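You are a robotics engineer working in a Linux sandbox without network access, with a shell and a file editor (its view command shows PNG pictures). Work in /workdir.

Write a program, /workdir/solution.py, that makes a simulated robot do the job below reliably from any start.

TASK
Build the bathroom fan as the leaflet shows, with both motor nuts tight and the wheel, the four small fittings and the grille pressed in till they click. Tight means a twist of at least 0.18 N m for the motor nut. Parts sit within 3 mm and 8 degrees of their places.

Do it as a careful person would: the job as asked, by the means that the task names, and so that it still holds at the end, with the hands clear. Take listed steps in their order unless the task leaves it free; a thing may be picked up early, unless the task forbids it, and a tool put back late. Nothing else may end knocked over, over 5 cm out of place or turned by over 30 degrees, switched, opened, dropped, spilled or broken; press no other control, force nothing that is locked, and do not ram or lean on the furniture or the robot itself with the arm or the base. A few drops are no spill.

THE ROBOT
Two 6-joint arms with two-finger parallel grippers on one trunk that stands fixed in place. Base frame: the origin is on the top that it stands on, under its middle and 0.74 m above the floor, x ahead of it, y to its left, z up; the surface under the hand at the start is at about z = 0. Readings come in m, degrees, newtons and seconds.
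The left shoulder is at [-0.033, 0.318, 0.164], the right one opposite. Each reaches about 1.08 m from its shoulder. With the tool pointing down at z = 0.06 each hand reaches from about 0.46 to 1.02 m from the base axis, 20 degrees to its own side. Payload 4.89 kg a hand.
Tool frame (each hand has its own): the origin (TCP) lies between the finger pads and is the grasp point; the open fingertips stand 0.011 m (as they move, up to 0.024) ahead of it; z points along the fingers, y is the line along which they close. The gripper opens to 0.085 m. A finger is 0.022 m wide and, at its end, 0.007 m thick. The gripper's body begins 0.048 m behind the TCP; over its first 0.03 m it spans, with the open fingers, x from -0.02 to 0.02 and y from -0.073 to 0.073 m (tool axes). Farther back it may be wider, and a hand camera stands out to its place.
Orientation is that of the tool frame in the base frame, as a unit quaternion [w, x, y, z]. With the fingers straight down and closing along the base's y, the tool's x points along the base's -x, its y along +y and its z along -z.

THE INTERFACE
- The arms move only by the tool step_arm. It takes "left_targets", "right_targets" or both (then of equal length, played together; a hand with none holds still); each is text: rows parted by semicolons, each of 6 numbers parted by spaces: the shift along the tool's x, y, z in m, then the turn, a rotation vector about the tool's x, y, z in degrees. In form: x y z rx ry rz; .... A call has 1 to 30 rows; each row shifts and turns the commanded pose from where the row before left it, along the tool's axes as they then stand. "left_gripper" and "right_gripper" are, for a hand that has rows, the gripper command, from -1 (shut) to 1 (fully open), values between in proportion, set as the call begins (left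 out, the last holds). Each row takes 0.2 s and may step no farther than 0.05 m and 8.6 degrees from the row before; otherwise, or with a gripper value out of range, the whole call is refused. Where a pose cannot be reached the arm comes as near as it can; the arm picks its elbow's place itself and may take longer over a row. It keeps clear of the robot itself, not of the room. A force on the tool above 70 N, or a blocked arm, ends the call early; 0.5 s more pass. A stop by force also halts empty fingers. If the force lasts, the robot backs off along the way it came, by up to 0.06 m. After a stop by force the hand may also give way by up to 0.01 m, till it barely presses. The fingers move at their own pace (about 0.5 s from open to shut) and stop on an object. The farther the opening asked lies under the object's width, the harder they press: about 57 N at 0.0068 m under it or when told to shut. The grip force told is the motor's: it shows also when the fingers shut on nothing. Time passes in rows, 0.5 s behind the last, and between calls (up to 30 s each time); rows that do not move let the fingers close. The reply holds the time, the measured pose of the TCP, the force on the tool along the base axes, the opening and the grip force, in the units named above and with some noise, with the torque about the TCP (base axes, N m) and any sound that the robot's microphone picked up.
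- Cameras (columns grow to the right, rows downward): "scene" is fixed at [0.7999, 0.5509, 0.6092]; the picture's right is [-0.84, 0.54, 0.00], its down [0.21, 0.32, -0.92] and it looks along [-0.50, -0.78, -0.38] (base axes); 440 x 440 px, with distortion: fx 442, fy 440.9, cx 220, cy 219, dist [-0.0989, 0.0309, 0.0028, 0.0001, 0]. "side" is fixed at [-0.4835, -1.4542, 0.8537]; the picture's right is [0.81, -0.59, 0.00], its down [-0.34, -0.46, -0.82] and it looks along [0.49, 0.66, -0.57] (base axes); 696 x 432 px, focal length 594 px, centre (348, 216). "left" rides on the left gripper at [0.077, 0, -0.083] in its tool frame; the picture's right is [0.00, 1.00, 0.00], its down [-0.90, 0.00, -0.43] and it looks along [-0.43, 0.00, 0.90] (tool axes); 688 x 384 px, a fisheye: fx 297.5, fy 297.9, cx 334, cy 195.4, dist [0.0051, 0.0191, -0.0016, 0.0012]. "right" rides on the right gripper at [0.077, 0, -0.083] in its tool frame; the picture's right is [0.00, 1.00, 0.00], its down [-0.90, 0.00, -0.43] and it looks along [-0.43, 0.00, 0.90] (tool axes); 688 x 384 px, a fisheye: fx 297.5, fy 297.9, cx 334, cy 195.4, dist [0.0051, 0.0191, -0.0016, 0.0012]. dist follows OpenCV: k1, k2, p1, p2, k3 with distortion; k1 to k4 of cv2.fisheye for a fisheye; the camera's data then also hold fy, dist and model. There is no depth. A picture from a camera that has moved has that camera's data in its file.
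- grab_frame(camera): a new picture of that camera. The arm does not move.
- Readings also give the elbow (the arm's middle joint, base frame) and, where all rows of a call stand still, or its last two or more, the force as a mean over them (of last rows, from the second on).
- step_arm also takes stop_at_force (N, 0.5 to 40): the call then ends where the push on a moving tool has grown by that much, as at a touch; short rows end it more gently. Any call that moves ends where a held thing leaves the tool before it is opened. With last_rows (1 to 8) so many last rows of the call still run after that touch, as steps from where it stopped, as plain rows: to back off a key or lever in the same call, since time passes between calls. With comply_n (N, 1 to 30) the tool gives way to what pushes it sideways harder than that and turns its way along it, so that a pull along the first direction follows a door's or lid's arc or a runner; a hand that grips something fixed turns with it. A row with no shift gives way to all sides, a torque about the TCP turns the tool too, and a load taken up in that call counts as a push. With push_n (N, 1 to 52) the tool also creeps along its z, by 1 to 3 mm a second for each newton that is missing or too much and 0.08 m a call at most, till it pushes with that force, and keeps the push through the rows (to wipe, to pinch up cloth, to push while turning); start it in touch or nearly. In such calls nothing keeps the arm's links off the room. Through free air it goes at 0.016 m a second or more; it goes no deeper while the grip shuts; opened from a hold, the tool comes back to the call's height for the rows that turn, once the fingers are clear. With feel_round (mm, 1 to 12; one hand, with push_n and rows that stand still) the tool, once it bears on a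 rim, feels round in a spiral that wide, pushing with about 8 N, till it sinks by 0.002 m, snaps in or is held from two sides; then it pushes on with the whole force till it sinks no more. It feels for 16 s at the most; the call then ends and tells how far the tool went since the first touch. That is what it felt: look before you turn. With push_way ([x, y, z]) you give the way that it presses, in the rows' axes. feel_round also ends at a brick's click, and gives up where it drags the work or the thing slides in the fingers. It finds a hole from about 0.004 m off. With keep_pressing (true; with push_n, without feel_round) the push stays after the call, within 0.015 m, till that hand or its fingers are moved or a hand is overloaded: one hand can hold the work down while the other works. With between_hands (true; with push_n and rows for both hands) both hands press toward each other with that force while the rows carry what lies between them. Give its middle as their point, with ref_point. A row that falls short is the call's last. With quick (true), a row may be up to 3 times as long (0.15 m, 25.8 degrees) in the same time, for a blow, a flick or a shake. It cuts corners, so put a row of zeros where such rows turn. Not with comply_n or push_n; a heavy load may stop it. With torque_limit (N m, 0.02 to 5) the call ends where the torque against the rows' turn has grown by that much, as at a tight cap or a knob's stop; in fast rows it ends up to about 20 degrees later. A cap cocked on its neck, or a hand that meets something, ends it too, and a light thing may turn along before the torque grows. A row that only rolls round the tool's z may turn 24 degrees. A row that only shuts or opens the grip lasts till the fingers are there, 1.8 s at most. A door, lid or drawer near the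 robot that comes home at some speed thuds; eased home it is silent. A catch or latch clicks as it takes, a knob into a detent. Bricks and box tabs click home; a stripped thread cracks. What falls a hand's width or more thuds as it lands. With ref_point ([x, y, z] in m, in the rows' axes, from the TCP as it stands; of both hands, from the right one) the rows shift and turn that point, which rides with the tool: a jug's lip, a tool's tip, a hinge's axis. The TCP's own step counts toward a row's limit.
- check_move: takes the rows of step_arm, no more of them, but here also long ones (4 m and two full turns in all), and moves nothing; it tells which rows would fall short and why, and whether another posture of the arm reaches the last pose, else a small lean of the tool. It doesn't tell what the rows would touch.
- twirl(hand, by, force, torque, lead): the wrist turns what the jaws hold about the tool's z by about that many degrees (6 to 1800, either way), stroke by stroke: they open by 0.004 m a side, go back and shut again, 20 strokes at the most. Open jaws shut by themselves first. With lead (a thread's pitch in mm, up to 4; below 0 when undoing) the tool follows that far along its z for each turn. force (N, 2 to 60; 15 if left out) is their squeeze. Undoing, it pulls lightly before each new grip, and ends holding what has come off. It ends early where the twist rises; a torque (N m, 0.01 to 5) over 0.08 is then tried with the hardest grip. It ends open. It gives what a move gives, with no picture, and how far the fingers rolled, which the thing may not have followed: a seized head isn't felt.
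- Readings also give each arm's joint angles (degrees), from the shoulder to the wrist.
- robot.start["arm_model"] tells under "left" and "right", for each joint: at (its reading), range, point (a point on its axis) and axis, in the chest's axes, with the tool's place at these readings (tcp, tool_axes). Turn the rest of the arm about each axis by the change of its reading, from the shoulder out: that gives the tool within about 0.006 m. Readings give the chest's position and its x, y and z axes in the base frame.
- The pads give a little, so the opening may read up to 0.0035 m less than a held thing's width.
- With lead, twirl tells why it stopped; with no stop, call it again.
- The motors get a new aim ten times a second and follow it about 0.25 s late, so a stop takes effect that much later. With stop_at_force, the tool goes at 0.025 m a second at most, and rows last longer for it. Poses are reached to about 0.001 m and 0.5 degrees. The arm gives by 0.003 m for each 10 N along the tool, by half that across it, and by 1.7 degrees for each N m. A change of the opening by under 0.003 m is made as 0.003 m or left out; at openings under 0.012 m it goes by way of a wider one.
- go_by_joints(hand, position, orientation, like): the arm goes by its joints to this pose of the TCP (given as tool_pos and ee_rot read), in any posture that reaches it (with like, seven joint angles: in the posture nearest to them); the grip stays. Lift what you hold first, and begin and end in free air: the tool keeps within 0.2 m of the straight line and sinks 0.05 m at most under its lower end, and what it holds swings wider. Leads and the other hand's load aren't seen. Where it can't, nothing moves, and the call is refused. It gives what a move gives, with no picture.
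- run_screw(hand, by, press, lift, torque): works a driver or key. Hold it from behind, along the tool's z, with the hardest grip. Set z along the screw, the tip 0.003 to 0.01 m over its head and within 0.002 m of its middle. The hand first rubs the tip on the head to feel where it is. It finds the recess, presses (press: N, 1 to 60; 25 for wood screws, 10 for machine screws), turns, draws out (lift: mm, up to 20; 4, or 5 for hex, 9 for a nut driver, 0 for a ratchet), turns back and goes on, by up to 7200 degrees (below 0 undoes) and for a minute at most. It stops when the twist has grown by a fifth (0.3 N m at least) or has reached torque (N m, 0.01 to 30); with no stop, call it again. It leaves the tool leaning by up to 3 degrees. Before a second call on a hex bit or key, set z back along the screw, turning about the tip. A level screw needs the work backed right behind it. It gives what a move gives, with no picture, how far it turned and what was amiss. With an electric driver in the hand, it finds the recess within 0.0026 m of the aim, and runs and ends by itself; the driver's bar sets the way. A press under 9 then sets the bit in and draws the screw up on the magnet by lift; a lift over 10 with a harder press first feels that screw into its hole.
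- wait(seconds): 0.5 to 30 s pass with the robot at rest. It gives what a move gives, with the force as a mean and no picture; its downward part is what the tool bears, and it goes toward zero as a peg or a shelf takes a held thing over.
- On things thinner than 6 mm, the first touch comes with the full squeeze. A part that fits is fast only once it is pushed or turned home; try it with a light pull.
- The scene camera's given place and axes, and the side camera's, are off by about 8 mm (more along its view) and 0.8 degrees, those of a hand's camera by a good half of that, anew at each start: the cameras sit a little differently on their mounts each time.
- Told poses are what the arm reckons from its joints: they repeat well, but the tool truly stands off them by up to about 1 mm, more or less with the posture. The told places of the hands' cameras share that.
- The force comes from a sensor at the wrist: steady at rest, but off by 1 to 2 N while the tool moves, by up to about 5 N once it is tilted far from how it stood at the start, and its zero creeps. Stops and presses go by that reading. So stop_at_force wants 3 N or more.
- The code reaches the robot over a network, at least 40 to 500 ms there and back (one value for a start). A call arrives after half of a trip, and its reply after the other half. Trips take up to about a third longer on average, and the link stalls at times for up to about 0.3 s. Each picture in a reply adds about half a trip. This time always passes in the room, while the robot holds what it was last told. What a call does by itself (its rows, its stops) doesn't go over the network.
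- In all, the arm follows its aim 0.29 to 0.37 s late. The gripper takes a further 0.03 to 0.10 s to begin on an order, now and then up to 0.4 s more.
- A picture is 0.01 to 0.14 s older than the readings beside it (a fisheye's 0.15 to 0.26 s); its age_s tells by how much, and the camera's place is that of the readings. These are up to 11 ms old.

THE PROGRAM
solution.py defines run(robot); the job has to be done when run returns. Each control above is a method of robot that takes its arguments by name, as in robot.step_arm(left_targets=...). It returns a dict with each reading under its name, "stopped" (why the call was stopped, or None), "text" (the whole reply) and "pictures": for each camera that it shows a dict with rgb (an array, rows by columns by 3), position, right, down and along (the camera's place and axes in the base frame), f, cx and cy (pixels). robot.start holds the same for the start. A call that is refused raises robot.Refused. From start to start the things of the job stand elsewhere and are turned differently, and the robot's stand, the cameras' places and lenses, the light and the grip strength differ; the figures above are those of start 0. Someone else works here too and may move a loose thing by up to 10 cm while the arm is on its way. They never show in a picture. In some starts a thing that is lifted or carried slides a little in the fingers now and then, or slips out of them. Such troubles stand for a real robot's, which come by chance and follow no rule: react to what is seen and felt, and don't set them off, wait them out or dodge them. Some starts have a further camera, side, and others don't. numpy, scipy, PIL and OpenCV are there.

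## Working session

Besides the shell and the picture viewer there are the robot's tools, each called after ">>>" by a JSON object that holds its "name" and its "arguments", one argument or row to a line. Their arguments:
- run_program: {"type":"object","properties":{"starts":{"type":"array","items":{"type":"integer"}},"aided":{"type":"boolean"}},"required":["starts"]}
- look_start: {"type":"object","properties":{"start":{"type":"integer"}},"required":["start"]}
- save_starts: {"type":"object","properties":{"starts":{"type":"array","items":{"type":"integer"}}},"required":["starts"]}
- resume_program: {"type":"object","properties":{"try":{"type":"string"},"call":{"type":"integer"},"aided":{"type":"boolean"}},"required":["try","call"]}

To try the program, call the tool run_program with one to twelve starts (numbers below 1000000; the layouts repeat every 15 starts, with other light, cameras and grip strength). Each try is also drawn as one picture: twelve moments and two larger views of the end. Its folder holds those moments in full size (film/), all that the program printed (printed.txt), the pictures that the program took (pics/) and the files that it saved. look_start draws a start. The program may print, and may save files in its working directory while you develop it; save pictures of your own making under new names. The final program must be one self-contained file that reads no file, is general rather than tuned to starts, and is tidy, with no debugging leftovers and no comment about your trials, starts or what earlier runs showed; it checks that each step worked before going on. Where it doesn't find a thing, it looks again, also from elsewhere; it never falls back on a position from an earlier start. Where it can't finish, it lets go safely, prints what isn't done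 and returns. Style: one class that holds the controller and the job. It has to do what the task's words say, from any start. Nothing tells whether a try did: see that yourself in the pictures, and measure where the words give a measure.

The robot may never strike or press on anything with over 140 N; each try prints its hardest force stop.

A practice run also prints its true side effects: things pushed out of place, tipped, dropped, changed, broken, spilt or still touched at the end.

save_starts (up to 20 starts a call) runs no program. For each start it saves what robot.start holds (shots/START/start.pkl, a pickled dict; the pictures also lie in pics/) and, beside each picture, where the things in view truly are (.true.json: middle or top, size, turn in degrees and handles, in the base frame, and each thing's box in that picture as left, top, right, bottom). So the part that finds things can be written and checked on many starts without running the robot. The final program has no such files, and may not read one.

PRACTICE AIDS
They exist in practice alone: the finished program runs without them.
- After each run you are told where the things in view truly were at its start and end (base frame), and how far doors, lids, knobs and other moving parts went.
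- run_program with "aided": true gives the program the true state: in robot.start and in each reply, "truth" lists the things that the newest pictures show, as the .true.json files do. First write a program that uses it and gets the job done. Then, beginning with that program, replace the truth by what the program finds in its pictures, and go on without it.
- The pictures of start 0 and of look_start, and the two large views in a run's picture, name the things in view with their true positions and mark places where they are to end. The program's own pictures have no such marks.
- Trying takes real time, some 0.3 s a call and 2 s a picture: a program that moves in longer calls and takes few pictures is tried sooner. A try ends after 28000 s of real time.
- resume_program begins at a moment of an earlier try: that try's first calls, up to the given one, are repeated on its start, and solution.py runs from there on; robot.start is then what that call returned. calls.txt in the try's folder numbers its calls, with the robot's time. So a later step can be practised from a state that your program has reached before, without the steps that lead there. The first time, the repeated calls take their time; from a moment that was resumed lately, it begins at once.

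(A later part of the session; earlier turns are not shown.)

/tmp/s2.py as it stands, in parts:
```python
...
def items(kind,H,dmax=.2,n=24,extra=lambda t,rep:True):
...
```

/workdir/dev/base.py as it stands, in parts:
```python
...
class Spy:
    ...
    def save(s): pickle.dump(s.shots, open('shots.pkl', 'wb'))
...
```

>>> {"name": "run_program", "arguments": {
  "starts": [55,56,57,58,59,60,61,62,63,64,65,66],
  "aided": false
}}

```text
start 55: the program ran to its end; ended at 894 s after 521 calls; force stops 0; side effects: none; picture: runs/026_start55/film.png
truly, at the start (base frame, m): fan housing middle [0.312, -0.601, 0.041], turned -22.0 degrees; motor mount middle [0.251, -0.195, 0.012], turned -7.0 degrees; fan motor middle [0.328, -0.87, 0.038], turned -89.0 degrees; motor mount middle [0.124, -0.169, 0.006], turned -88.0 degrees; duct collar middle [0.452, -0.999, 0.051], turned -110.0 degrees; motor nut middle [0.123, -0.248, 0.008], turned 159.0 degrees; motor capacitor middle [0.309, -0.987, 0.019], turned -94.0 degrees; motor nut middle [0.231, -0.363, 0.014], turned -148.0 degrees; blower wheel middle [0.435, -0.838, 0.019], turned -89.0 degrees; fan grille middle [0.383, -0.3, 0.023], turned -90.0 degrees; fan receptacle middle [0.244, -0.823, 0.021], turned -89.0 degrees; cable gland middle [0.169, -0.914, 0.014], turned 76.0 degrees; humidity sensor middle [0.248, -0.987, 0.022], turned -89.0 degrees; fan parts board middle [0.354, -0.905, 0.006], turned -89.0 degrees; fan grille board middle [0.35, -0.3, 0.006], turned -90.0 degrees
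truly, at the end (base frame, m): fan housing middle [0.311, -0.597, 0.041], turned -23.0 degrees; motor mount middle [0.364, -0.619, 0.026], turned -48.0 degrees; fan motor middle [0.307, -0.595, 0.04], turned -23.0 degrees; motor mount middle [0.25, -0.572, 0.026], turned 145.0 degrees; duct collar middle [0.42, -0.642, 0.048], turned -23.0 degrees; motor nut middle [0.25, -0.572, 0.042], turned 68.0 degrees; motor capacitor middle [0.278, -0.508, 0.059], turned -140.0 degrees; motor nut middle [0.364, -0.619, 0.042], turned 166.0 degrees; blower wheel middle [0.307, -0.595, 0.067], turned -96.0 degrees; fan grille middle [0.307, -0.595, 0.092], turned 158.0 degrees; fan receptacle middle [0.225, -0.637, 0.055], turned 157.0 degrees; cable gland middle [0.336, -0.683, 0.054], turned 45.0 degrees; humidity sensor middle [0.389, -0.554, 0.056], turned 157.0 degrees; fan leaflet middle [0.622, -0.577, 0.133], turned -90.0 degrees; fan grille board middle [0.35, -0.3, 0.006], turned -90.0 degrees; fan parts board middle [0.354, -0.905, 0.006], turned -89.0 degrees
The fan is built.

start 56: the program ran to its end; ended at 879 s after 524 calls; force stops 0; side effects: none; picture: runs/026_start56/film.png
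truly, at the start (base frame, m): fan housing middle [0.312, -0.581, 0.041], turned 90.0 degrees; motor mount middle [0.054, -0.204, 0.006], turned -53.0 degrees; fan motor middle [0.325, -0.855, 0.038], turned -90.0 degrees; motor mount middle [0.239, -0.148, 0.006], turned 129.0 degrees; duct collar middle [0.396, -0.993, 0.051], turned -108.0 degrees; motor nut middle [0.238, -0.207, 0.014], turned 144.0 degrees; motor capacitor middle [0.325, -0.982, 0.025], turned -90.0 degrees; motor nut middle [0.233, -0.39, 0.014], turned -90.0 degrees; blower wheel middle [0.439, -0.857, 0.019], turned 17.0 degrees; fan grille middle [0.383, -0.3, 0.023], turned -90.0 degrees; fan receptacle middle [0.253, -0.818, 0.016], turned 60.0 degrees; cable gland middle [0.14, -0.895, 0.014], turned 154.0 degrees; humidity sensor middle [0.242, -0.97, 0.022], turned -90.0 degrees; fan parts board middle [0.35, -0.89, 0.006], turned -90.0 degrees; fan grille board middle [0.35, -0.3, 0.006], turned -90.0 degrees
truly, at the end (base frame, m): fan housing middle [0.311, -0.578, 0.041], turned 90.0 degrees; motor mount middle [0.311, -0.645, 0.026], turned 119.0 degrees; fan motor middle [0.311, -0.582, 0.04], turned -90.0 degrees; motor mount middle [0.311, -0.52, 0.026], turned 142.0 degrees; duct collar middle [0.312, -0.46, 0.048], turned 90.0 degrees; motor nut middle [0.311, -0.644, 0.042], turned 3.0 degrees; motor capacitor middle [0.241, -0.642, 0.059], turned -76.0 degrees; motor nut middle [0.311, -0.52, 0.042], turned 116.0 degrees; blower wheel middle [0.311, -0.582, 0.067], turned 18.0 degrees; fan grille middle [0.311, -0.582, 0.092], turned -90.0 degrees; fan receptacle middle [0.381, -0.642, 0.055], turned 90.0 degrees; cable gland middle [0.381, -0.522, 0.054], turned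 -160.0 degrees; humidity sensor middle [0.241, -0.522, 0.056], turned -90.0 degrees; fan leaflet middle [0.626, -0.595, 0.133], turned -93.0 degrees; fan grille board middle [0.35, -0.3, 0.006], turned -90.0 degrees; fan parts board middle [0.35, -0.89, 0.006], turned -90.0 degrees
nut 2: it has left the fingers
The fan is built.

start 57: the program ran to its end; ended at 1184 s after 703 calls; force stops 0; side effects: none; picture: runs/026_start57/film.png
truly, at the start (base frame, m): fan housing middle [0.293, -0.583, 0.041], turned -161.0 degrees; motor mount middle [0.138, -0.256, 0.006], turned 50.0 degrees; fan motor middle [0.325, -0.855, 0.038], turned -90.0 degrees; motor mount middle [0.132, -0.133, 0.006], turned -79.0 degrees; duct collar middle [0.462, -0.975, 0.051], turned -66.0 degrees; motor nut middle [0.073, -0.255, 0.008], turned 145.0 degrees; motor capacitor middle [0.355, -0.993, 0.019], turned -3.0 degrees; motor nut middle [0.233, -0.39, 0.014], turned -90.0 degrees; blower wheel middle [0.432, -0.825, 0.019], turned -90.0 degrees; fan grille middle [0.383, -0.3, 0.023], turned -90.0 degrees; fan receptacle middle [0.273, -0.78, 0.016], turned 109.0 degrees; cable gland middle [0.124, -0.866, 0.014], turned 47.0 degrees; humidity sensor middle [0.234, -0.992, 0.016], turned -42.0 degrees; fan parts board middle [0.35, -0.89, 0.006], turned -90.0 degrees; fan grille board middle [0.35, -0.3, 0.006], turned -90.0 degrees; orange crew t-shirt middle [0.192, 0.143, 0.044], its own corners (two of the hem, then the upper outer ends) [[0.098, 0.135, 0.003], [0.202, 0.162, 0.002], [0.111, 0.014, 0.012], [0.123, 0.202, 0.001]], the middle of its top edge [0.302, 0.111, 0.004], 12% lying open
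truly, at the end (base frame, m): fan housing middle [0.295, -0.582, 0.041], turned -161.0 degrees; motor mount middle [0.24, -0.601, 0.026], turned -32.0 degrees; fan motor middle [0.299, -0.581, 0.04], turned 19.0 degrees; motor mount middle [0.357, -0.561, 0.026], turned -163.0 degrees; duct collar middle [0.183, -0.621, 0.048], turned -161.0 degrees; motor nut middle [0.24, -0.601, 0.042], turned 41.0 degrees; motor capacitor middle [0.378, -0.628, 0.059], turned 82.0 degrees; motor nut middle [0.358, -0.561, 0.042], turned -167.0 degrees; blower wheel middle [0.299, -0.581, 0.067], turned -85.0 degrees; fan grille middle [0.299, -0.581, 0.092], turned -161.0 degrees; fan receptacle middle [0.333, -0.495, 0.055], turned 19.0 degrees; cable gland middle [0.22, -0.534, 0.054], turned -129.0 degrees; humidity sensor middle [0.265, -0.667, 0.056], turned 19.0 degrees; fan grille board middle [0.35, -0.3, 0.006], turned -90.0 degrees; fan leaflet middle [0.636, -0.594, 0.133], turned -89.0 degrees; fan parts board middle [0.35, -0.89, 0.006], turned -90.0 degrees
receptacle: it has left the fingers
The fan is built.

start 58: the program ran to its end; ended at 808 s after 538 calls; force stops 0; side effects: none; picture: runs/026_start58/film.png
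truly, at the start (base frame, m): fan housing middle [0.315, -0.605, 0.041], turned -17.0 degrees; motor mount middle [0.156, -0.316, 0.006], turned 145.0 degrees; fan motor middle [0.325, -0.855, 0.038], turned -90.0 degrees; motor mount middle [0.285, -0.133, 0.006], turned -116.0 degrees; duct collar middle [0.41, -0.951, 0.051], turned -88.0 degrees; motor nut middle [0.16, -0.148, 0.008], turned -167.0 degrees; motor capacitor middle [0.325, -0.982, 0.025], turned -90.0 degrees; motor nut middle [0.246, -0.371, 0.014], turned 171.0 degrees; blower wheel middle [0.432, -0.825, 0.019], turned -90.0 degrees; fan grille middle [0.383, -0.3, 0.023], turned -90.0 degrees; fan receptacle middle [0.232, -0.825, 0.016], turned 119.0 degrees; cable gland middle [0.156, -0.889, 0.014], turned 56.0 degrees; humidity sensor middle [0.268, -0.967, 0.016], turned -110.0 degrees; fan parts board middle [0.35, -0.89, 0.006], turned -90.0 degrees; fan grille board middle [0.35, -0.3, 0.006], turned -90.0 degrees; orange crew t-shirt middle [0.192, 0.143, 0.044], its own corners (two of the hem, then the upper outer ends) [[0.098, 0.135, 0.003], [0.202, 0.162, 0.002], [0.111, 0.014, 0.012], [0.123, 0.202, 0.001]], the middle of its top edge [0.302, 0.111, 0.004], 12% lying open
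truly, at the end (base frame, m): fan housing middle [0.311, -0.604, 0.041], turned -17.0 degrees; motor mount middle [0.247, -0.584, 0.026], turned 114.0 degrees; fan motor middle [0.306, -0.604, 0.04], turned -17.0 degrees; motor mount middle [0.366, -0.621, 0.026], turned -143.0 degrees; duct collar middle [0.424, -0.639, 0.048], turned -17.0 degrees; motor nut middle [0.247, -0.585, 0.042], turned 164.0 degrees; motor capacitor middle [0.27, -0.519, 0.059], turned -107.0 degrees; motor nut middle [0.366, -0.621, 0.042], turned 53.0 degrees; blower wheel middle [0.306, -0.604, 0.067], turned -92.0 degrees; fan grille middle [0.307, -0.603, 0.092], turned 163.0 degrees; fan receptacle middle [0.229, -0.653, 0.055], turned -17.0 degrees; cable gland middle [0.344, -0.687, 0.054], turned 26.0 degrees; humidity sensor middle [0.385, -0.553, 0.056], turned -17.0 degrees; fan parts board middle [0.35, -0.89, 0.006], turned -90.0 degrees; fan leaflet middle [0.627, -0.459, 0.133], turned -87.0 degrees; fan grille board middle [0.35, -0.3, 0.006], turned -90.0 degrees
mount 2: it does not sit in the fingers as it should
The fan is built.

start 59: the program ran to its end; ended at 861 s after 496 calls; force stops 0; side effects: none; picture: runs/026_start59/film.png
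truly, at the start (base frame, m): fan housing middle [0.317, -0.598, 0.041], turned -40.0 degrees; motor mount middle [0.134, -0.251, 0.006], turned -34.0 degrees; fan motor middle [0.325, -0.855, 0.038], turned -90.0 degrees; motor mount middle [0.271, -0.141, 0.006], turned 92.0 degrees; duct collar middle [0.432, -0.959, 0.051], turned -90.0 degrees; motor nut middle [0.187, -0.163, 0.008], turned -77.0 degrees; motor capacitor middle [0.325, -0.982, 0.025], turned -90.0 degrees; motor nut middle [0.233, -0.39, 0.014], turned -90.0 degrees; blower wheel middle [0.432, -0.825, 0.019], turned -90.0 degrees; fan grille middle [0.372, -0.302, 0.023], turned 0.0 degrees; fan receptacle middle [0.242, -0.805, 0.021], turned -90.0 degrees; cable gland middle [0.13, -0.985, 0.014], turned 30.0 degrees; humidity sensor middle [0.264, -1.0, 0.016], turned 168.0 degrees; fan parts board middle [0.35, -0.89, 0.006], turned -90.0 degrees; fan grille board middle [0.35, -0.3, 0.006], turned -90.0 degrees; orange crew t-shirt middle [0.192, 0.143, 0.044], its own corners (two of the hem, then the upper outer ends) [[0.098, 0.135, 0.003], [0.202, 0.162, 0.002], [0.111, 0.014, 0.012], [0.123, 0.202, 0.001]], the middle of its top edge [0.302, 0.111, 0.004], 12% lying open
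truly, at the end (base frame, m): fan housing middle [0.317, -0.602, 0.041], turned -40.0 degrees; motor mount middle [0.361, -0.64, 0.026], turned 57.0 degrees; fan motor middle [0.315, -0.599, 0.04], turned -40.0 degrees; motor mount middle [0.267, -0.56, 0.026], turned -36.0 degrees; duct collar middle [0.407, -0.678, 0.048], turned -40.0 degrees; motor nut middle [0.267, -0.559, 0.042], turned -110.0 degrees; motor capacitor middle [0.314, -0.507, 0.058], turned 171.0 degrees; motor nut middle [0.361, -0.639, 0.042], turned -154.0 degrees; blower wheel middle [0.315, -0.599, 0.067], turned -105.0 degrees; fan grille middle [0.314, -0.599, 0.092], turned -40.0 degrees; fan receptacle middle [0.223, -0.614, 0.055], turned -40.0 degrees; cable gland middle [0.315, -0.691, 0.054], turned -14.0 degrees; humidity sensor middle [0.405, -0.584, 0.056], turned -40.0 degrees; fan leaflet middle [0.629, -0.613, 0.133], turned -91.0 degrees; fan parts board middle [0.35, -0.89, 0.006], turned -90.0 degrees; fan grille board middle [0.35, -0.3, 0.006], turned -90.0 degrees
The fan is built.

start 60: the program ran to its end; ended at 889 s after 537 calls; force stops 0; side effects: none; picture: runs/026_start60/film.png
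truly, at the start (base frame, m): fan housing middle [0.35, -0.568, 0.041], turned -86.0 degrees; motor mount middle [0.095, -0.319, 0.006], turned -152.0 degrees; fan motor middle [0.325, -0.855, 0.038], turned -90.0 degrees; motor mount middle [0.083, -0.178, 0.006], turned 159.0 degrees; duct collar middle [0.44, -0.949, 0.051], turned -124.0 degrees; motor nut middle [0.265, -0.13, 0.008], turned -90.0 degrees; motor capacitor middle [0.308, -0.976, 0.019], turned -60.0 degrees; motor nut middle [0.233, -0.373, 0.014], turned 159.0 degrees; blower wheel middle [0.432, -0.825, 0.019], turned -90.0 degrees; fan grille middle [0.383, -0.3, 0.023], turned -90.0 degrees; fan receptacle middle [0.242, -0.805, 0.021], turned -90.0 degrees; cable gland middle [0.147, -0.971, 0.014], turned 29.0 degrees; humidity sensor middle [0.242, -0.97, 0.022], turned -90.0 degrees; fan parts board middle [0.35, -0.89, 0.006], turned -90.0 degrees
truly, at the end (base frame, m): fan housing middle [0.347, -0.563, 0.041], turned -87.0 degrees; motor mount middle [0.35, -0.622, 0.026], turned -120.0 degrees; fan motor middle [0.347, -0.559, 0.04], turned -87.0 degrees; motor mount middle [0.344, -0.497, 0.026], turned 9.0 degrees; duct collar middle [0.353, -0.681, 0.048], turned -87.0 degrees; motor nut middle [0.344, -0.497, 0.042], turned 97.0 degrees; motor capacitor middle [0.415, -0.496, 0.059], turned -17.0 degrees; motor nut middle [0.35, -0.621, 0.042], turned 32.0 degrees; blower wheel middle [0.347, -0.559, 0.067], turned -107.0 degrees; fan grille middle [0.347, -0.559, 0.092], turned -87.0 degrees; fan receptacle middle [0.274, -0.503, 0.055], turned -87.0 degrees; cable gland middle [0.28, -0.622, 0.054], turned 91.0 degrees; humidity sensor middle [0.42, -0.616, 0.056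], turned -87.0 degrees; fan leaflet middle [0.618, -0.555, 0.133], turned -89.0 degrees; fan grille board middle [0.35, -0.3, 0.006], turned -90.0 degrees; fan parts board middle [0.35, -0.89, 0.006], turned -90.0 degrees
nut 1: it does not sit in the fingers as it should
The fan is built.

start 61: the program ran to its end; ended at 1099 s after 586 calls; force stops 0; side effects: none; picture: runs/026_start61/film.png
truly, at the start (base frame, m): fan housing middle [0.355, -0.613, 0.041], turned -82.0 degrees; motor mount middle [0.096, -0.297, 0.006], turned 83.0 degrees; fan motor middle [0.33, -0.859, 0.038], turned -88.0 degrees; motor mount middle [0.271, -0.143, 0.006], turned -10.0 degrees; duct collar middle [0.441, -0.959, 0.051], turned -88.0 degrees; motor nut middle [0.186, -0.282, 0.008], turned -165.0 degrees; motor capacitor middle [0.349, -1.007, 0.019], turned 153.0 degrees; motor nut middle [0.233, -0.39, 0.014], turned -90.0 degrees; blower wheel middle [0.435, -0.825, 0.019], turned -88.0 degrees; fan grille middle [0.383, -0.3, 0.023], turned -90.0 degrees; fan receptacle middle [0.263, -0.815, 0.016], turned -142.0 degrees; cable gland middle [0.117, -0.946, 0.014], turned 61.0 degrees; humidity sensor middle [0.251, -0.977, 0.022], turned -88.0 degrees; fan parts board middle [0.356, -0.893, 0.006], turned -88.0 degrees; orange crew t-shirt middle [0.192, 0.143, 0.044], its own corners (two of the hem, then the upper outer ends) [[0.098, 0.135, 0.003], [0.202, 0.162, 0.002], [0.111, 0.014, 0.012], [0.123, 0.202, 0.001]], the middle of its top edge [0.302, 0.111, 0.004], 12% lying open; fan grille board middle [0.35, -0.3, 0.006], turned -90.0 degrees
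truly, at the end (base frame, m): fan housing middle [0.355, -0.61, 0.041], turned -82.0 degrees; motor mount middle [0.362, -0.667, 0.026], turned 83.0 degrees; fan motor middle [0.354, -0.605, 0.04], turned -82.0 degrees; motor mount middle [0.346, -0.545, 0.026], turned 179.0 degrees; duct collar middle [0.37, -0.727, 0.048], turned -82.0 degrees; motor nut middle [0.346, -0.544, 0.042], turned 29.0 degrees; motor capacitor middle [0.416, -0.537, 0.059], turned -34.0 degrees; motor nut middle [0.362, -0.667, 0.042], turned 134.0 degrees; blower wheel middle [0.354, -0.605, 0.067], turned -95.0 degrees; fan grille middle [0.354, -0.606, 0.092], turned -82.0 degrees; fan receptacle middle [0.277, -0.556, 0.055], turned -82.0 degrees; cable gland middle [0.293, -0.675, 0.054], turned 114.0 degrees; humidity sensor middle [0.432, -0.656, 0.056], turned 98.0 degrees; fan leaflet middle [0.629, -0.576, 0.133], turned -92.0 degrees; fan parts board middle [0.356, -0.893, 0.006], turned -88.0 degrees; fan grille board middle [0.352, -0.3, 0.006], turned -90.0 degrees
sensor: it does not sit in the fingers as it should
The fan is built.

start 62: the program ran to its end; ended at 908 s after 547 calls; force stops 0; side effects: none; picture: runs/026_start62/film.png
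truly, at the start (base frame, m): fan housing middle [0.348, -0.606, 0.041], turned -94.0 degrees; motor mount middle [0.284, -0.141, 0.006], turned -20.0 degrees; fan motor middle [0.332, -0.846, 0.038], turned 93.0 degrees; motor mount middle [0.241, -0.147, 0.006], turned -10.0 degrees; duct collar middle [0.427, -0.976, 0.051], turned 1.0 degrees; motor nut middle [0.221, -0.195, 0.014], turned 149.0 degrees; motor capacitor middle [0.371, -1.005, 0.019], turned 128.0 degrees; motor nut middle [0.241, -0.358, 0.014], turned -84.0 degrees; blower wheel middle [0.43, -0.833, 0.019], turned -87.0 degrees; fan grille middle [0.383, -0.3, 0.023], turned -90.0 degrees; fan receptacle middle [0.251, -0.796, 0.016], turned 68.0 degrees; cable gland middle [0.217, -0.92, 0.02], turned -57.0 degrees; humidity sensor middle [0.249, -0.989, 0.022], turned -87.0 degrees; fan parts board middle [0.352, -0.903, 0.006], turned -87.0 degrees
truly, at the end (base frame, m): fan housing middle [0.35, -0.603, 0.041], turned -95.0 degrees; motor mount middle [0.355, -0.537, 0.026], turned 168.0 degrees; fan motor middle [0.351, -0.599, 0.04], turned 86.0 degrees; motor mount middle [0.345, -0.661, 0.026], turned -10.0 degrees; duct collar middle [0.341, -0.721, 0.048], turned -95.0 degrees; motor nut middle [0.355, -0.537, 0.042], turned 15.0 degrees; motor capacitor middle [0.425, -0.545, 0.059], turned -34.0 degrees; motor nut middle [0.345, -0.661, 0.042], turned 90.0 degrees; blower wheel middle [0.351, -0.599, 0.067], turned -91.0 degrees; fan grille middle [0.35, -0.599, 0.092], turned -94.0 degrees; fan receptacle middle [0.285, -0.534, 0.055], turned 85.0 degrees; cable gland middle [0.276, -0.653, 0.054], turned -18.0 degrees; humidity sensor middle [0.415, -0.664, 0.056],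 turned -95.0 degrees; fan leaflet middle [0.629, -0.569, 0.133], turned -92.0 degrees; fan grille board middle [0.35, -0.3, 0.006], turned -90.0 degrees; fan parts board middle [0.352, -0.903, 0.006], turned -87.0 degrees
capacitor: it does not sit in the fingers as it should
The fan is built.

start 63: the program ran to its end; ended at 1025 s after 559 calls; force stops 0; side effects: none; picture: runs/026_start63/film.png
truly, at the start (base frame, m): fan housing middle [0.334, -0.601, 0.041], turned 24.0 degrees; motor mount middle [0.139, -0.232, 0.006], turned 101.0 degrees; fan motor middle [0.325, -0.855, 0.038], turned -90.0 degrees; motor mount middle [0.254, -0.141, 0.006], turned -61.0 degrees; duct collar middle [0.453, -0.975, 0.051], turned 70.0 degrees; motor nut middle [0.185, -0.312, 0.008], turned 155.0 degrees; motor capacitor middle [0.344, -0.981, 0.019], turned 123.0 degrees; motor nut middle [0.233, -0.39, 0.014], turned -90.0 degrees; blower wheel middle [0.432, -0.825, 0.019], turned -90.0 degrees; fan grille middle [0.383, -0.3, 0.023], turned -90.0 degrees; fan receptacle middle [0.242, -0.805, 0.021], turned -90.0 degrees; cable gland middle [0.128, -0.917, 0.014], turned -32.0 degrees; humidity sensor middle [0.28, -0.97, 0.016], turned -90.0 degrees; fan parts board middle [0.35, -0.89, 0.006], turned -90.0 degrees; fan grille board middle [0.35, -0.3, 0.006], turned -90.0 degrees
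truly, at the end (base frame, m): fan housing middle [0.335, -0.601, 0.041], turned 24.0 degrees; motor mount middle [0.388, -0.579, 0.026], turned 64.0 degrees; fan motor middle [0.331, -0.604, 0.04], turned 24.0 degrees; motor mount middle [0.275, -0.628, 0.026], turned -137.0 degrees; duct collar middle [0.443, -0.554, 0.048], turned 24.0 degrees; motor nut middle [0.388, -0.578, 0.042], turned 134.0 degrees; motor capacitor middle [0.248, -0.563, 0.059], turned -86.0 degrees; motor nut middle [0.274, -0.628, 0.042], turned -122.0 degrees; blower wheel middle [0.331, -0.604, 0.067], turned -99.0 degrees; fan grille middle [0.331, -0.603, 0.092], turned -156.0 degrees; fan receptacle middle [0.304, -0.691, 0.055], turned -156.0 degrees; cable gland middle [0.414, -0.643, 0.054], turned -22.0 degrees; humidity sensor middle [0.358, -0.515, 0.056], turned 24.0 degrees; fan leaflet middle [0.623, -0.565, 0.133], turned -89.0 degrees; fan parts board middle [0.35, -0.89, 0.006], turned -90.0 degrees; fan grille board middle [0.352, -0.3, 0.006], turned -90.0 degrees
nut 2: it has left the fingers
The fan is built.

start 64: the program ran to its end; ended at 1144 s after 620 calls; force stops 0; side effects: none; picture: runs/026_start64/film.png
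truly, at the start (base frame, m): fan housing middle [0.304, -0.58, 0.041], turned 168.0 degrees; motor mount middle [0.245, -0.334, 0.012], turned -18.0 degrees; fan motor middle [0.325, -0.855, 0.038], turned -90.0 degrees; motor mount middle [0.271, -0.143, 0.006], turned 65.0 degrees; duct collar middle [0.423, -0.99, 0.051], turned -67.0 degrees; motor nut middle [0.081, -0.28, 0.008], turned -176.0 degrees; motor capacitor middle [0.281, -0.985, 0.019], turned 47.0 degrees; motor nut middle [0.233, -0.39, 0.014], turned -90.0 degrees; blower wheel middle [0.436, -0.81, 0.019], turned 101.0 degrees; fan grille middle [0.383, -0.3, 0.023], turned -90.0 degrees; fan receptacle middle [0.272, -0.808, 0.016], turned -57.0 degrees; cable gland middle [0.132, -0.864, 0.014], turned -53.0 degrees; humidity sensor middle [0.242, -0.97, 0.022], turned -90.0 degrees; fan parts board middle [0.35, -0.89, 0.006], turned -90.0 degrees; orange crew t-shirt middle [0.192, 0.143, 0.044], its own corners (two of the hem, then the upper outer ends) [[0.098, 0.135, 0.003], [0.202, 0.162, 0.002], [0.111, 0.014, 0.012], [0.123, 0.202, 0.001]], the middle of its top edge [0.302, 0.111, 0.004], 12% lying open; fan grille board middle [0.35, -0.3, 0.006], turned -90.0 degrees
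truly, at the end (base frame, m): fan housing middle [0.306, -0.581, 0.041], turned 168.0 degrees; motor mount middle [0.371, -0.595, 0.026], turned -63.0 degrees; fan motor middle [0.309, -0.582, 0.04], turned -12.0 degrees; motor mount middle [0.25, -0.569, 0.026], turned -38.0 degrees; duct collar middle [0.19, -0.557, 0.048], turned 168.0 degrees; motor nut middle [0.371, -0.595, 0.042], turned 56.0 degrees; motor capacitor middle [0.354, -0.664, 0.059], turned 89.0 degrees; motor nut middle [0.25, -0.569, 0.042], turned -130.0 degrees; blower wheel middle [0.309, -0.582, 0.067], turned 103.0 degrees; fan grille middle [0.31, -0.582, 0.092], turned 168.0 degrees; fan receptacle middle [0.384, -0.526, 0.055], turned -12.0 degrees; cable gland middle [0.266, -0.501, 0.054], turned 56.0 degrees; humidity sensor middle [0.237, -0.638, 0.056], turned 167.0 degrees; fan leaflet middle [0.627, -0.593, 0.133], turned -91.0 degrees; fan grille board middle [0.35, -0.3, 0.006], turned -90.0 degrees; fan parts board middle [0.35, -0.89, 0.006], turned -90.0 degrees
gland: it does not sit in the fingers as it should
The fan is built.

start 65: the program ran to its end; ended at 973 s after 566 calls; force stops 0; side effects: none; picture: runs/026_start65/film.png
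truly, at the start (base frame, m): fan housing middle [0.355, -0.595, 0.041], turned 150.0 degrees; motor mount middle [0.126, -0.295, 0.006], turned 92.0 degrees; fan motor middle [0.325, -0.855, 0.038], turned -90.0 degrees; motor mount middle [0.265, -0.147, 0.006], turned 105.0 degrees; duct collar middle [0.438, -0.96, 0.051], turned 27.0 degrees; motor nut middle [0.065, -0.302, 0.008], turned -29.0 degrees; motor capacitor middle [0.355, -0.982, 0.019], turned 118.0 degrees; motor nut middle [0.233, -0.39, 0.014], turned -90.0 degrees; blower wheel middle [0.432, -0.825, 0.019], turned -90.0 degrees; fan grille middle [0.383, -0.3, 0.023], turned -90.0 degrees; fan receptacle middle [0.303, -0.972, 0.016], turned 24.0 degrees; cable gland middle [0.229, -0.902, 0.02], turned -171.0 degrees; humidity sensor middle [0.242, -0.97, 0.022], turned -90.0 degrees; fan parts board middle [0.35, -0.89, 0.006], turned -90.0 degrees; orange crew t-shirt middle [0.192, 0.143, 0.044], its own corners (two of the hem, then the upper outer ends) [[0.098, 0.135, 0.003], [0.202, 0.162, 0.002], [0.111, 0.014, 0.012], [0.123, 0.202, 0.001]], the middle of its top edge [0.302, 0.111, 0.004], 12% lying open; fan grille board middle [0.35, -0.3, 0.006], turned -90.0 degrees
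truly, at the end (base frame, m): fan housing middle [0.359, -0.599, 0.041], turned 149.0 degrees; motor mount middle [0.416, -0.633, 0.026], turned 150.0 degrees; fan motor middle [0.363, -0.601, 0.04], turned -31.0 degrees; motor mount middle [0.31, -0.568, 0.026], turned -30.0 degrees; duct collar middle [0.258, -0.538, 0.048], turned 149.0 degrees; motor nut middle [0.31, -0.569, 0.042], turned -38.0 degrees; motor capacitor middle [0.378, -0.692, 0.059], turned 34.0 degrees; motor nut middle [0.416, -0.633, 0.042], turned -163.0 degrees; blower wheel middle [0.363, -0.601, 0.067], turned -91.0 degrees; fan grille middle [0.363, -0.601, 0.092], turned 149.0 degrees; fan receptacle middle [0.45, -0.572, 0.055], turned -31.0 degrees; cable gland middle [0.348, -0.51, 0.054], turned 144.0 degrees; humidity sensor middle [0.275, -0.63, 0.056], turned 149.0 degrees; fan leaflet middle [0.621, -0.584, 0.133], turned -90.0 degrees; fan parts board middle [0.35, -0.89, 0.006], turned -90.0 degrees; fan grille board middle [0.35, -0.3, 0.006], turned -90.0 degrees
The fan is built.

start 66: the program ran to its end; ended at 1089 s after 570 calls; force stops 0; side effects: none; picture: runs/026_start66/film.png
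truly, at the start (base frame, m): fan housing middle [0.357, -0.603, 0.041], turned 151.0 degrees; fan motor middle [0.325, -0.855, 0.038], turned -90.0 degrees; motor mount middle [0.216, -0.136, 0.006], turned 100.0 degrees; duct collar middle [0.416, -0.974, 0.051], turned 1.0 degrees; motor nut middle [0.063, -0.194, 0.008], turned 177.0 degrees; motor capacitor middle [0.334, -1.004, 0.019], turned 40.0 degrees; motor nut middle [0.233, -0.39, 0.014], turned -90.0 degrees; blower wheel middle [0.434, -0.859, 0.019], turned 92.0 degrees; fan grille middle [0.383, -0.3, 0.023], turned -90.0 degrees; fan receptacle middle [0.242, -0.805, 0.021], turned -90.0 degrees; cable gland middle [0.169, -0.895, 0.014], turned -75.0 degrees; humidity sensor middle [0.25, -1.003, 0.016], turned 1.0 degrees; fan parts board middle [0.35, -0.89, 0.006], turned -90.0 degrees; fan grille board middle [0.35, -0.3, 0.006], turned -90.0 degrees; orange crew t-shirt middle [0.192, 0.143, 0.044], its own corners (two of the hem, then the upper outer ends) [[0.098, 0.135, 0.003], [0.202, 0.162, 0.002], [0.111, 0.014, 0.012], [0.123, 0.202, 0.001]], the middle of its top edge [0.302, 0.111, 0.004], 12% lying open
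truly, at the end (base frame, m): fan housing middle [0.358, -0.604, 0.041], turned 150.0 degrees; fan motor middle [0.362, -0.607, 0.04], turned -30.0 degrees; motor mount middle [0.417, -0.637, 0.026], turned -9.0 degrees; duct collar middle [0.256, -0.547, 0.048], turned 150.0 degrees; motor nut middle [0.308, -0.576, 0.042], turned 92.0 degrees; motor capacitor middle [0.379, -0.697, 0.059], turned -107.0 degrees; motor nut middle [0.416, -0.637, 0.042], turned 146.0 degrees; blower wheel middle [0.362, -0.607, 0.067], turned 99.0 degrees; fan grille middle [0.362, -0.607, 0.092], turned 150.0 degrees; fan receptacle middle [0.449, -0.575, 0.055], turned 150.0 degrees; cable gland middle [0.345, -0.516, 0.054], turned -138.0 degrees; humidity sensor middle [0.275, -0.638, 0.056], turned 150.0 degrees; fan leaflet middle [0.629, -0.557, 0.133], turned -92.0 degrees; fan parts board middle [0.35, -0.89, 0.006], turned -90.0 degrees; fan grille board middle [0.35, -0.3, 0.006], turned -90.0 degrees; orange crew t-shirt middle [0.192, 0.143, 0.044], its own corners (two of the hem, then the upper outer ends) [[0.098, 0.135, 0.003], [0.202, 0.162, 0.002], [0.111, 0.014, 0.012], [0.123, 0.202, 0.001]], the middle of its top edge [0.302, 0.111, 0.004], 12% lying open
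collar: it does not find its way in
The fan is built.
```

```bash
cd /workdir; ls runs/026_start66 runs/026_start66/film; ls runs/026_start66/pics | wc -l; cat runs/026_start66/printed.txt; head -c 1500 runs/026_start66/calls.txt; grep -c . runs/026_start66/calls.txt
```

```text
runs/026_start66:
calls.txt
film
film.png
pics
printed.txt
solution.py

runs/026_start66/film:
00_0s.png
01_42s.png
02_97s.png
03_143s.png
04_206s.png
05_259s.png
06_370s.png
07_457s.png
08_631s.png
09_867s.png
10_962s.png
11_1089s.png
166
collar: it does not find its way in
The fan is built.
1 3.2 s step_arm
2 3.5 s check_move
3 6.9 s step_arm
4 7.5 s grab_frame
5 8.0 s check_move
6 9.7 s step_arm
7 10.3 s grab_frame
8 10.8 s check_move
9 13.6 s step_arm
10 14.2 s grab_frame
11 14.7 s check_move
12 17.4 s step_arm
13 18.0 s grab_frame
14 18.5 s check_move
15 21.2 s step_arm
16 21.8 s grab_frame
17 29.3 s check_move
18 32.7 s step_arm
19 33.3 s grab_frame
20 33.8 s check_move
21 37.1 s step_arm
22 37.7 s grab_frame
23 38.2 s check_move
24 41.5 s step_arm
25 42.1 s grab_frame
26 42.6 s check_move
27 46.0 s step_arm
28 46.6 s grab_frame
29 77.0 s check_move
30 77.6 s check_move
31 84.6 s step_arm
32 87.1 s step_arm
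33 87.7 s grab_frame
34 88.6 s check_move
35 89.1 s check_move
36 90.2 s step_arm
37 93.1 s step_arm
38 94.5 s step_arm
39 95.1 s grab_frame
40 96.5 s step_arm
41 98.1 s step_arm
42 98.5 s check_move
43 102.6 s step_arm
44 103.2 s grab_frame
45 107.2 s step_arm
46 107.8 s grab_frame
47 109.2 s step_arm
48 110.8 s step_arm
49 112.5 s step_arm
50 113.6 s step_arm
51 114.2 s check_move
52 115.6 s step_arm
53 116.9 s step_arm
54 118.9 s step_arm
55 120.8 s step_arm
56 122.2 s step_arm
57 129.2 s check_move
58 129.9 s check_move
59 134.6 s step_arm
60 135.2 s grab_frame
61 142.5 s check_move
62 143.2 s check_move
63 144.3 s step_arm
64 147.3 s step_arm
65 148.4 s step_arm
66 149.7 s step_arm
67 150.3 s grab_frame
68 151.8 s step_arm
69 153.3 s step_arm
70 153.9 s check_move
71 157.5 s step_arm
72 158.1 s grab_frame
73 162.1 s step_arm
74 162.7 s grab_frame
75 570
```

View /workdir/runs/026_start66/film.png

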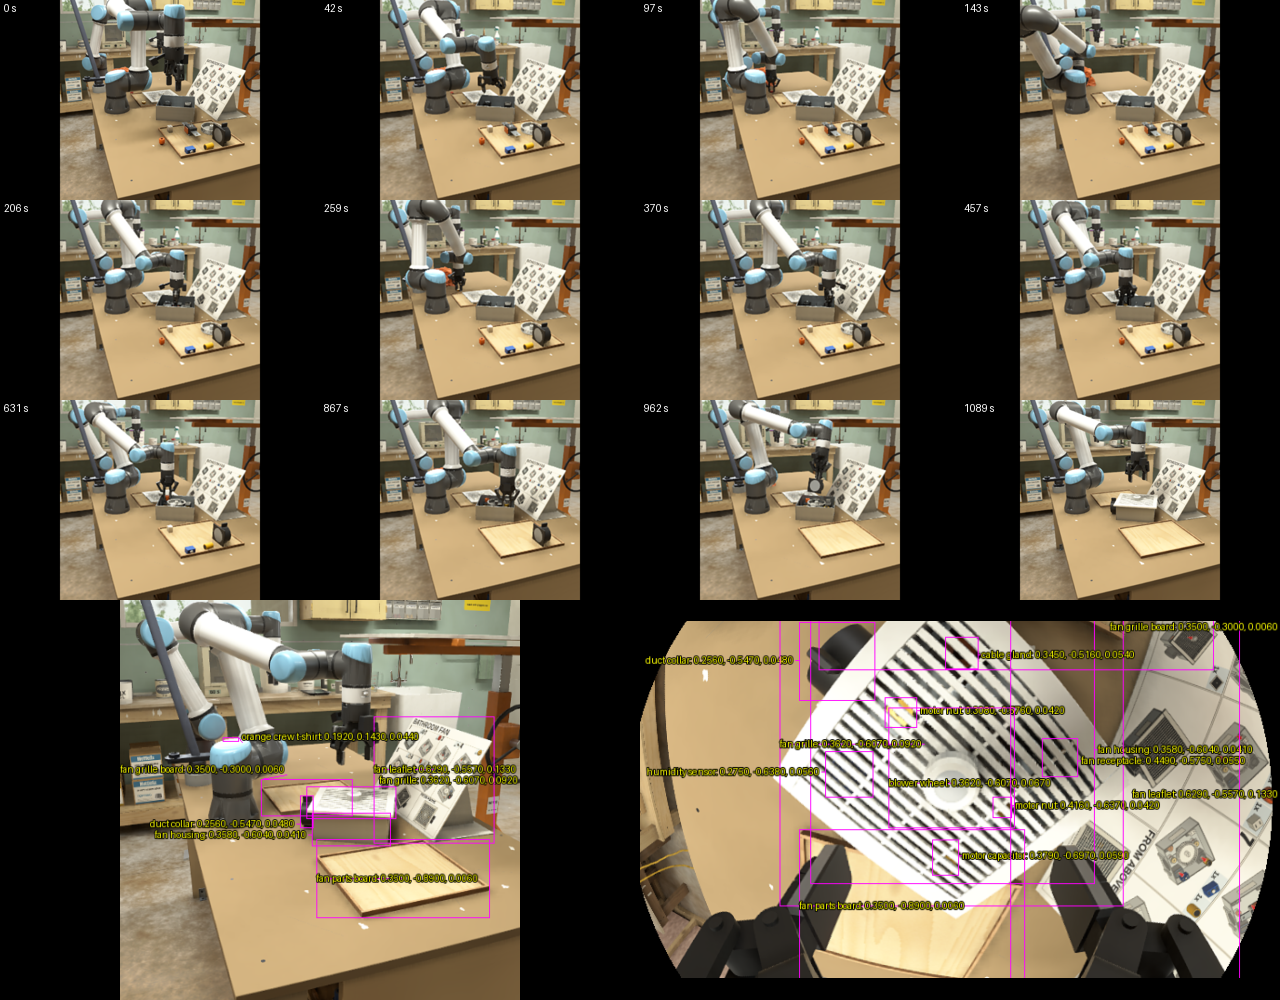

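```bash
cd /workdir; ls runs/026_start66/pics | head -60 | tr '\n' ' '; python3 - <<'E'
import glob
from PIL import Image, ImageDraw
fs=sorted(glob.glob('/workdir/runs/026_start66/pics/*right.png'))
print(len(fs))
sel=fs[10:28]
W,H=420,234
im=Image.new('RGB',(W*4,H*5))
for i,f in enumerate(sel[:20]):
    t=Image.open(f).convert('RGB').resize((W,H));ImageDraw.Draw(t).text((3,3),f.split('/')[-1],fill='yellow');im.paste(t,((i%4)*W,(i//4)*H))
im.save('/tmp/s66.png')
E
```

```text
000_left.json 000_left.png 000_right.json 000_right.png 000_scene.json 000_scene.png 000_side.json 000_side.png 005_right.json 005_right.png 008_right.json 008_right.png 012_right.json 012_right.png 015_right.json 015_right.png 019_right.json 019_right.png 023_right.json 023_right.png 027_right.json 027_right.png 030_right.json 030_right.png 034_right.json 034_right.png 041_right.json 041_right.png 048_right.json 048_right.png 055_right.json 055_right.png 057_right.json 057_right.png 075_right.json 075_right.png 083_right.json 083_right.png 089_right.json 089_right.png 092_right.json 092_right.png 108_right.json 108_right.png 115_right.json 115_right.png 120_right.json 120_right.png 123_right.json 123_right.png 136_right.json 136_right.png 143_right.json 143_right.png 155_right.json 155_right.png 162_right.json 162_right.png 167_right.json 167_right.png 80
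```

View /tmp/s66.png

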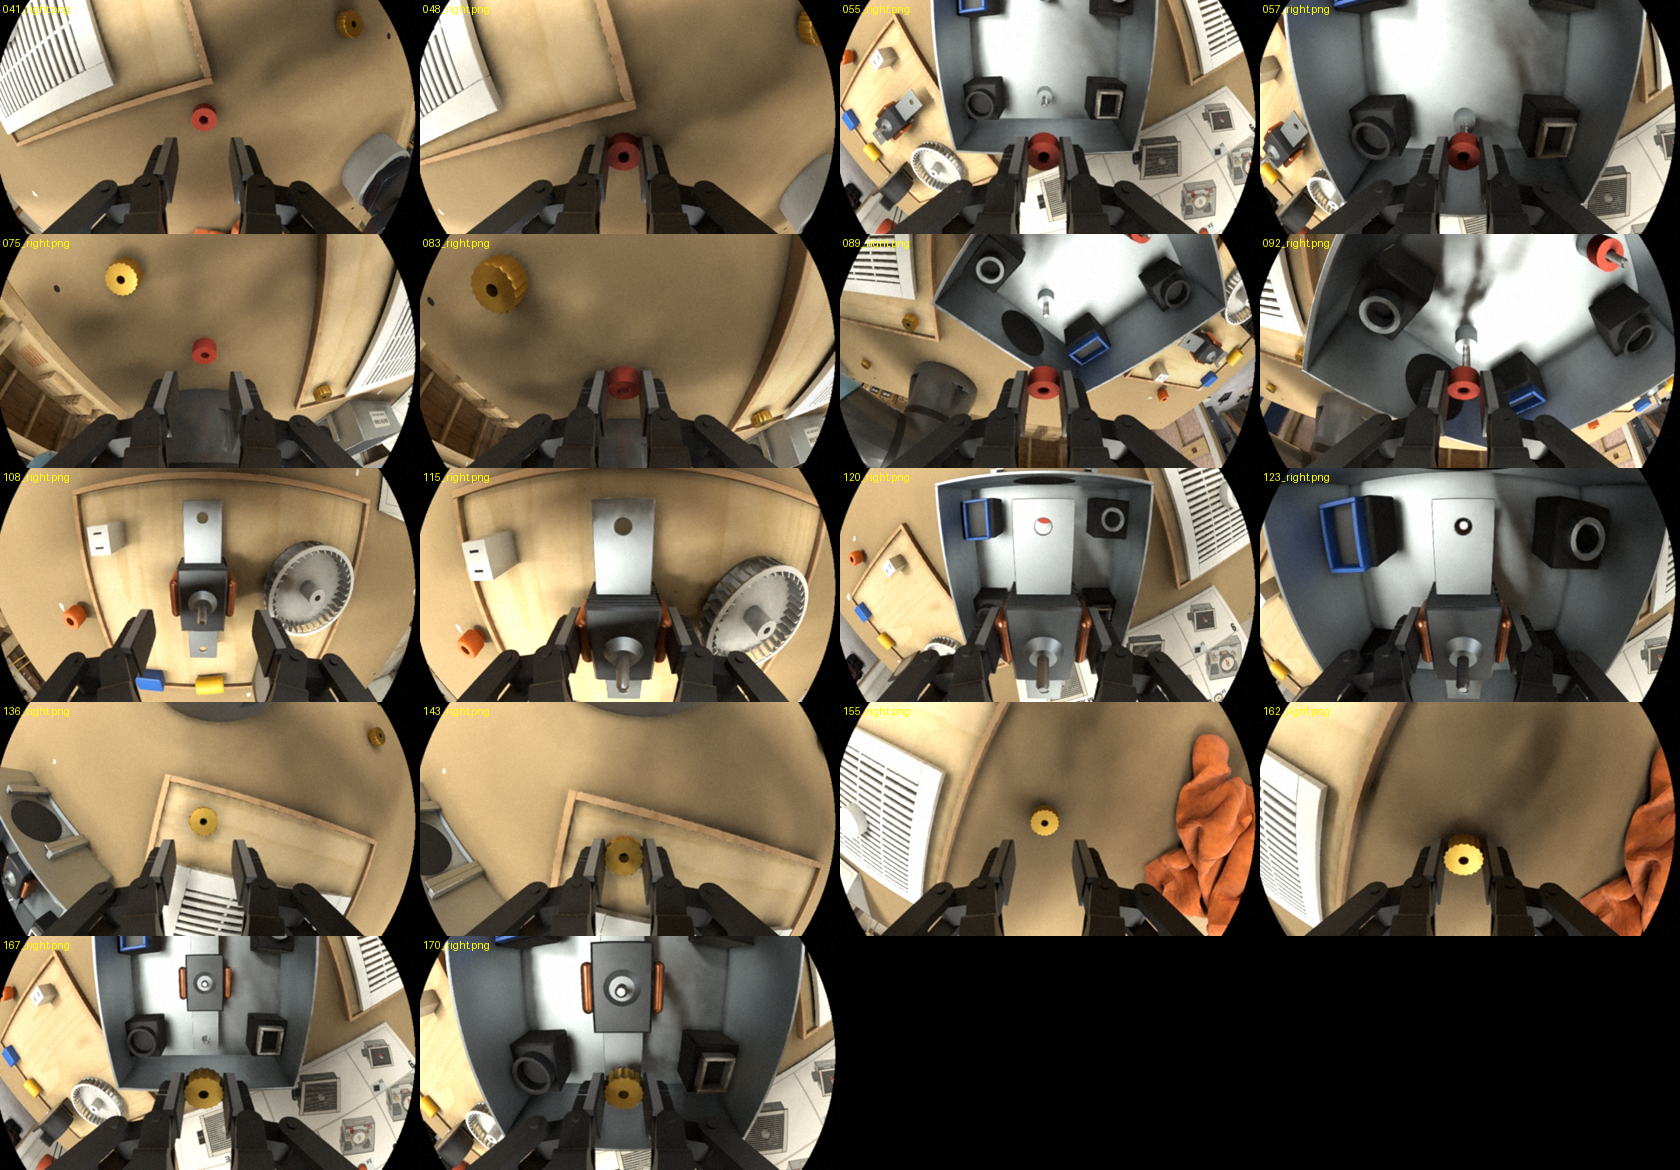

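```bash
cd /workdir; cat > /tmp/chk.py <<'E'
import numpy as np
# true end states as the run reported them: x y z (mm), yaw
D={
55:"housing 311 -597 41 -23;mount 364 -619 26;motor 307 -595 40 -23;mount 250 -572 26;collar 420 -642 48 -23;nut 250 -572 42;capacitor 278 -508 59;nut 364 -619 42;wheel 307 -595 67;grille 307 -595 92 158;receptacle 225 -637 55 157;gland 336 -683 54;sensor 389 -554 56 157",
56:"housing 311 -578 41 90;mount 311 -645 26;motor 311 -582 40 -90;mount 311 -520 26;collar 312 -460 48 90;nut 311 -644 42;capacitor 241 -642 59;nut 311 -520 42;wheel 311 -582 67;grille 311 -582 92 -90;receptacle 381 -642 55 90;gland 381 -522 54;sensor 241 -522 56 -90",
57:"housing 295 -582 41 -161;mount 240 -601 26;motor 299 -581 40 19;mount 357 -561 26;collar 183 -621 48 -161;nut 240 -601 42;capacitor 378 -628 59;nut 358 -561 42;wheel 299 -581 67;grille 299 -581 92 -161;receptacle 333 -495 55 19;gland 220 -534 54;sensor 265 -667 56 19",
58:"housing 311 -604 41 -17;mount 247 -584 26;motor 306 -604 40 -17;mount 366 -621 26;collar 424 -639 48 -17;nut 247 -585 42;capacitor 270 -519 59;nut 366 -621 42;wheel 306 -604 67;grille 307 -603 92 163;receptacle 229 -653 55 -17;gland 344 -687 54;sensor 385 -553 56 -17",
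59:"housing 317 -602 41 -40;mount 361 -640 26;motor 315 -599 40 -40;mount 267 -560 26;collar 407 -678 48 -40;nut 267 -559 42;capacitor 314 -507 58;nut 361 -639 42;wheel 315 -599 67;grille 314 -599 92 -40;receptacle 223 -614 55 -40;gland 315 -691 54;sensor 405 -584 56 -40",
60:"housing 347 -563 41 -87;mount 350 -622 26;motor 347 -559 40 -87;mount 344 -497 26;collar 353 -681 48 -87;nut 344 -497 42;capacitor 415 -496 59;nut 350 -621 42;wheel 347 -559 67;grille 347 -559 92 -87;receptacle 274 -503 55 -87;gland 280 -622 54;sensor 420 -616 56 -87",
61:"housing 355 -610 41 -82;mount 362 -667 26;motor 354 -605 40 -82;mount 346 -545 26;collar 370 -727 48 -82;nut 346 -544 42;capacitor 416 -537 59;nut 362 -667 42;wheel 354 -605 67;grille 354 -606 92 -82;receptacle 277 -556 55 -82;gland 293 -675 54;sensor 432 -656 56 98",
62:"housing 350 -603 41 -95;mount 355 -537 26;motor 351 -599 40 86;mount 345 -661 26;collar 341 -721 48 -95;nut 355 -537 42;capacitor 425 -545 59;nut 345 -661 42;wheel 351 -599 67;grille 350 -599 92 -94;receptacle 285 -534 55 85;gland 276 -653 54;sensor 415 -664 56 -95",
63:"housing 335 -601 41 24;mount 388 -579 26;motor 331 -604 40 24;mount 275 -628 26;collar 443 -554 48 24;nut 388 -578 42;capacitor 248 -563 59;nut 274 -628 42;wheel 331 -604 67;grille 331 -603 92 -156;receptacle 304 -691 55 -156;gland 414 -643 54;sensor 358 -515 56 24",
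64:"housing 306 -581 41 168;mount 371 -595 26;motor 309 -582 40 -12;mount 250 -569 26;collar 190 -557 48 168;nut 371 -595 42;capacitor 354 -664 59;nut 250 -569 42;wheel 309 -582 67;grille 310 -582 92 168;receptacle 384 -526 55 -12;gland 266 -501 54;sensor 237 -638 56 167",
65:"housing 359 -599 41 149;mount 416 -633 26;motor 363 -601 40 -31;mount 310 -568 26;collar 258 -538 48 149;nut 310 -569 42;capacitor 378 -692 59;nut 416 -633 42;wheel 363 -601 67;grille 363 -601 92 149;receptacle 450 -572 55 -31;gland 348 -510 54;sensor 275 -630 56 149",
66:"housing 358 -604 41 150;motor 362 -607 40 -30;mount 417 -637 26;collar 256 -547 48 150;nut 308 -576 42;capacitor 379 -697 59;nut 416 -637 42;wheel 362 -607 67;grille 362 -607 92 150;receptacle 449 -575 55 150;gland 345 -516 54;sensor 275 -638 56 150"}
S=dict(mount=[(62,0,26),(-62,0,26)],nut=[(62,0,42),(-62,0,42)],motor=[(0,0,40)],wheel=[(0,0,67)],grille=[(0,0,91.5)],gland=[(60,-70,54)],receptacle=[(-60,-70,55)],sensor=[(60,70,56)],capacitor=[(-60,72,58.5)],collar=[(122.3,0,47.5)])
for k,t in D.items():
    it=[(p.split()[0],np.array(p.split()[1:],float)) for p in t.split(';')];h=it[0][1];a=np.radians(h[3]);R=np.array([[np.cos(a),np.sin(a),0],[-np.sin(a),np.cos(a),0],[0,0,1]])
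    e=[(min(np.linalg.norm(R@(v[:3]-[h[0],h[1],0])+[4.5,0,0]-s) for s in S[n]),n) for n,v in it[1:]]
    y=[abs((v[3]-h[3]+90)%180-90) for n,v in it[1:] if len(v)>3]
    print(k,len(e),'parts; worst %.1f mm (%s); worst turn %.0f deg'%(*max(e),max(y)))
E
python3 /tmp/chk.py; python3 - <<'E'
from PIL import Image, ImageDraw
import glob
im=Image.new('RGB',(4*400,3*400))
for i,k in enumerate(range(55,67)):
    f=sorted(glob.glob(f'/workdir/runs/026_start{k}/film/*.png'))[-1]
    t=Image.open(f).convert('RGB');t.thumbnail((400,400));ImageDraw.Draw(t).text((3,3),str(k),fill='yellow');im.paste(t,((i%4)*400,(i//4)*400))
im.save('/tmp/ends.png')
im=Image.new('RGB',(3*560,4*313))
for i,k in enumerate(range(55,67)):
    fs=sorted(glob.glob(f'/workdir/runs/026_start{k}/pics/*right.png'))
    t=Image.open(fs[-7]).convert('RGB').resize((560,313));ImageDraw.Draw(t).text((3,3),str(k)+' '+fs[-7].split('/')[-1],fill='yellow');im.paste(t,((i%3)*560,(i//3)*313))
im.save('/tmp/inside.png')
E
md5sum solution.py runs/026_start55/solution.py; grep -h "" runs/026_start*/printed.txt | sort | uniq -c
```

```text
55 12 parts; worst 3.1 mm (capacitor); worst turn 1 deg
56 12 parts; worst 2.1 mm (capacitor); worst turn 0 deg
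57 12 parts; worst 1.9 mm (capacitor); worst turn 0 deg
58 12 parts; worst 2.8 mm (capacitor); worst turn 0 deg
59 12 parts; worst 1.7 mm (capacitor); worst turn 0 deg
60 12 parts; worst 1.6 mm (mount); worst turn 0 deg
61 12 parts; worst 1.7 mm (capacitor); worst turn 0 deg
62 12 parts; worst 2.4 mm (capacitor); worst turn 1 deg
63 12 parts; worst 2.0 mm (capacitor); worst turn 0 deg
64 12 parts; worst 1.4 mm (wheel); worst turn 1 deg
65 12 parts; worst 2.2 mm (capacitor); worst turn 0 deg
66 11 parts; worst 2.0 mm (capacitor); worst turn 0 deg
975c6e6530fce444da967ad62870161c  solution.py
975c6e6530fce444da967ad62870161c  runs/026_start55/solution.py
     12 The fan is built.
      1 capacitor: it does not sit in the fingers as it should
      1 collar: it does not find its way in
      1 gland: it does not sit in the fingers as it should
      1 mount 2: it does not sit in the fingers as it should
      1 nut 1: it does not sit in the fingers as it should
      2 nut 2: it has left the fingers
      1 receptacle: it has left the fingers
      1 sensor: it does not sit in the fingers as it should
```

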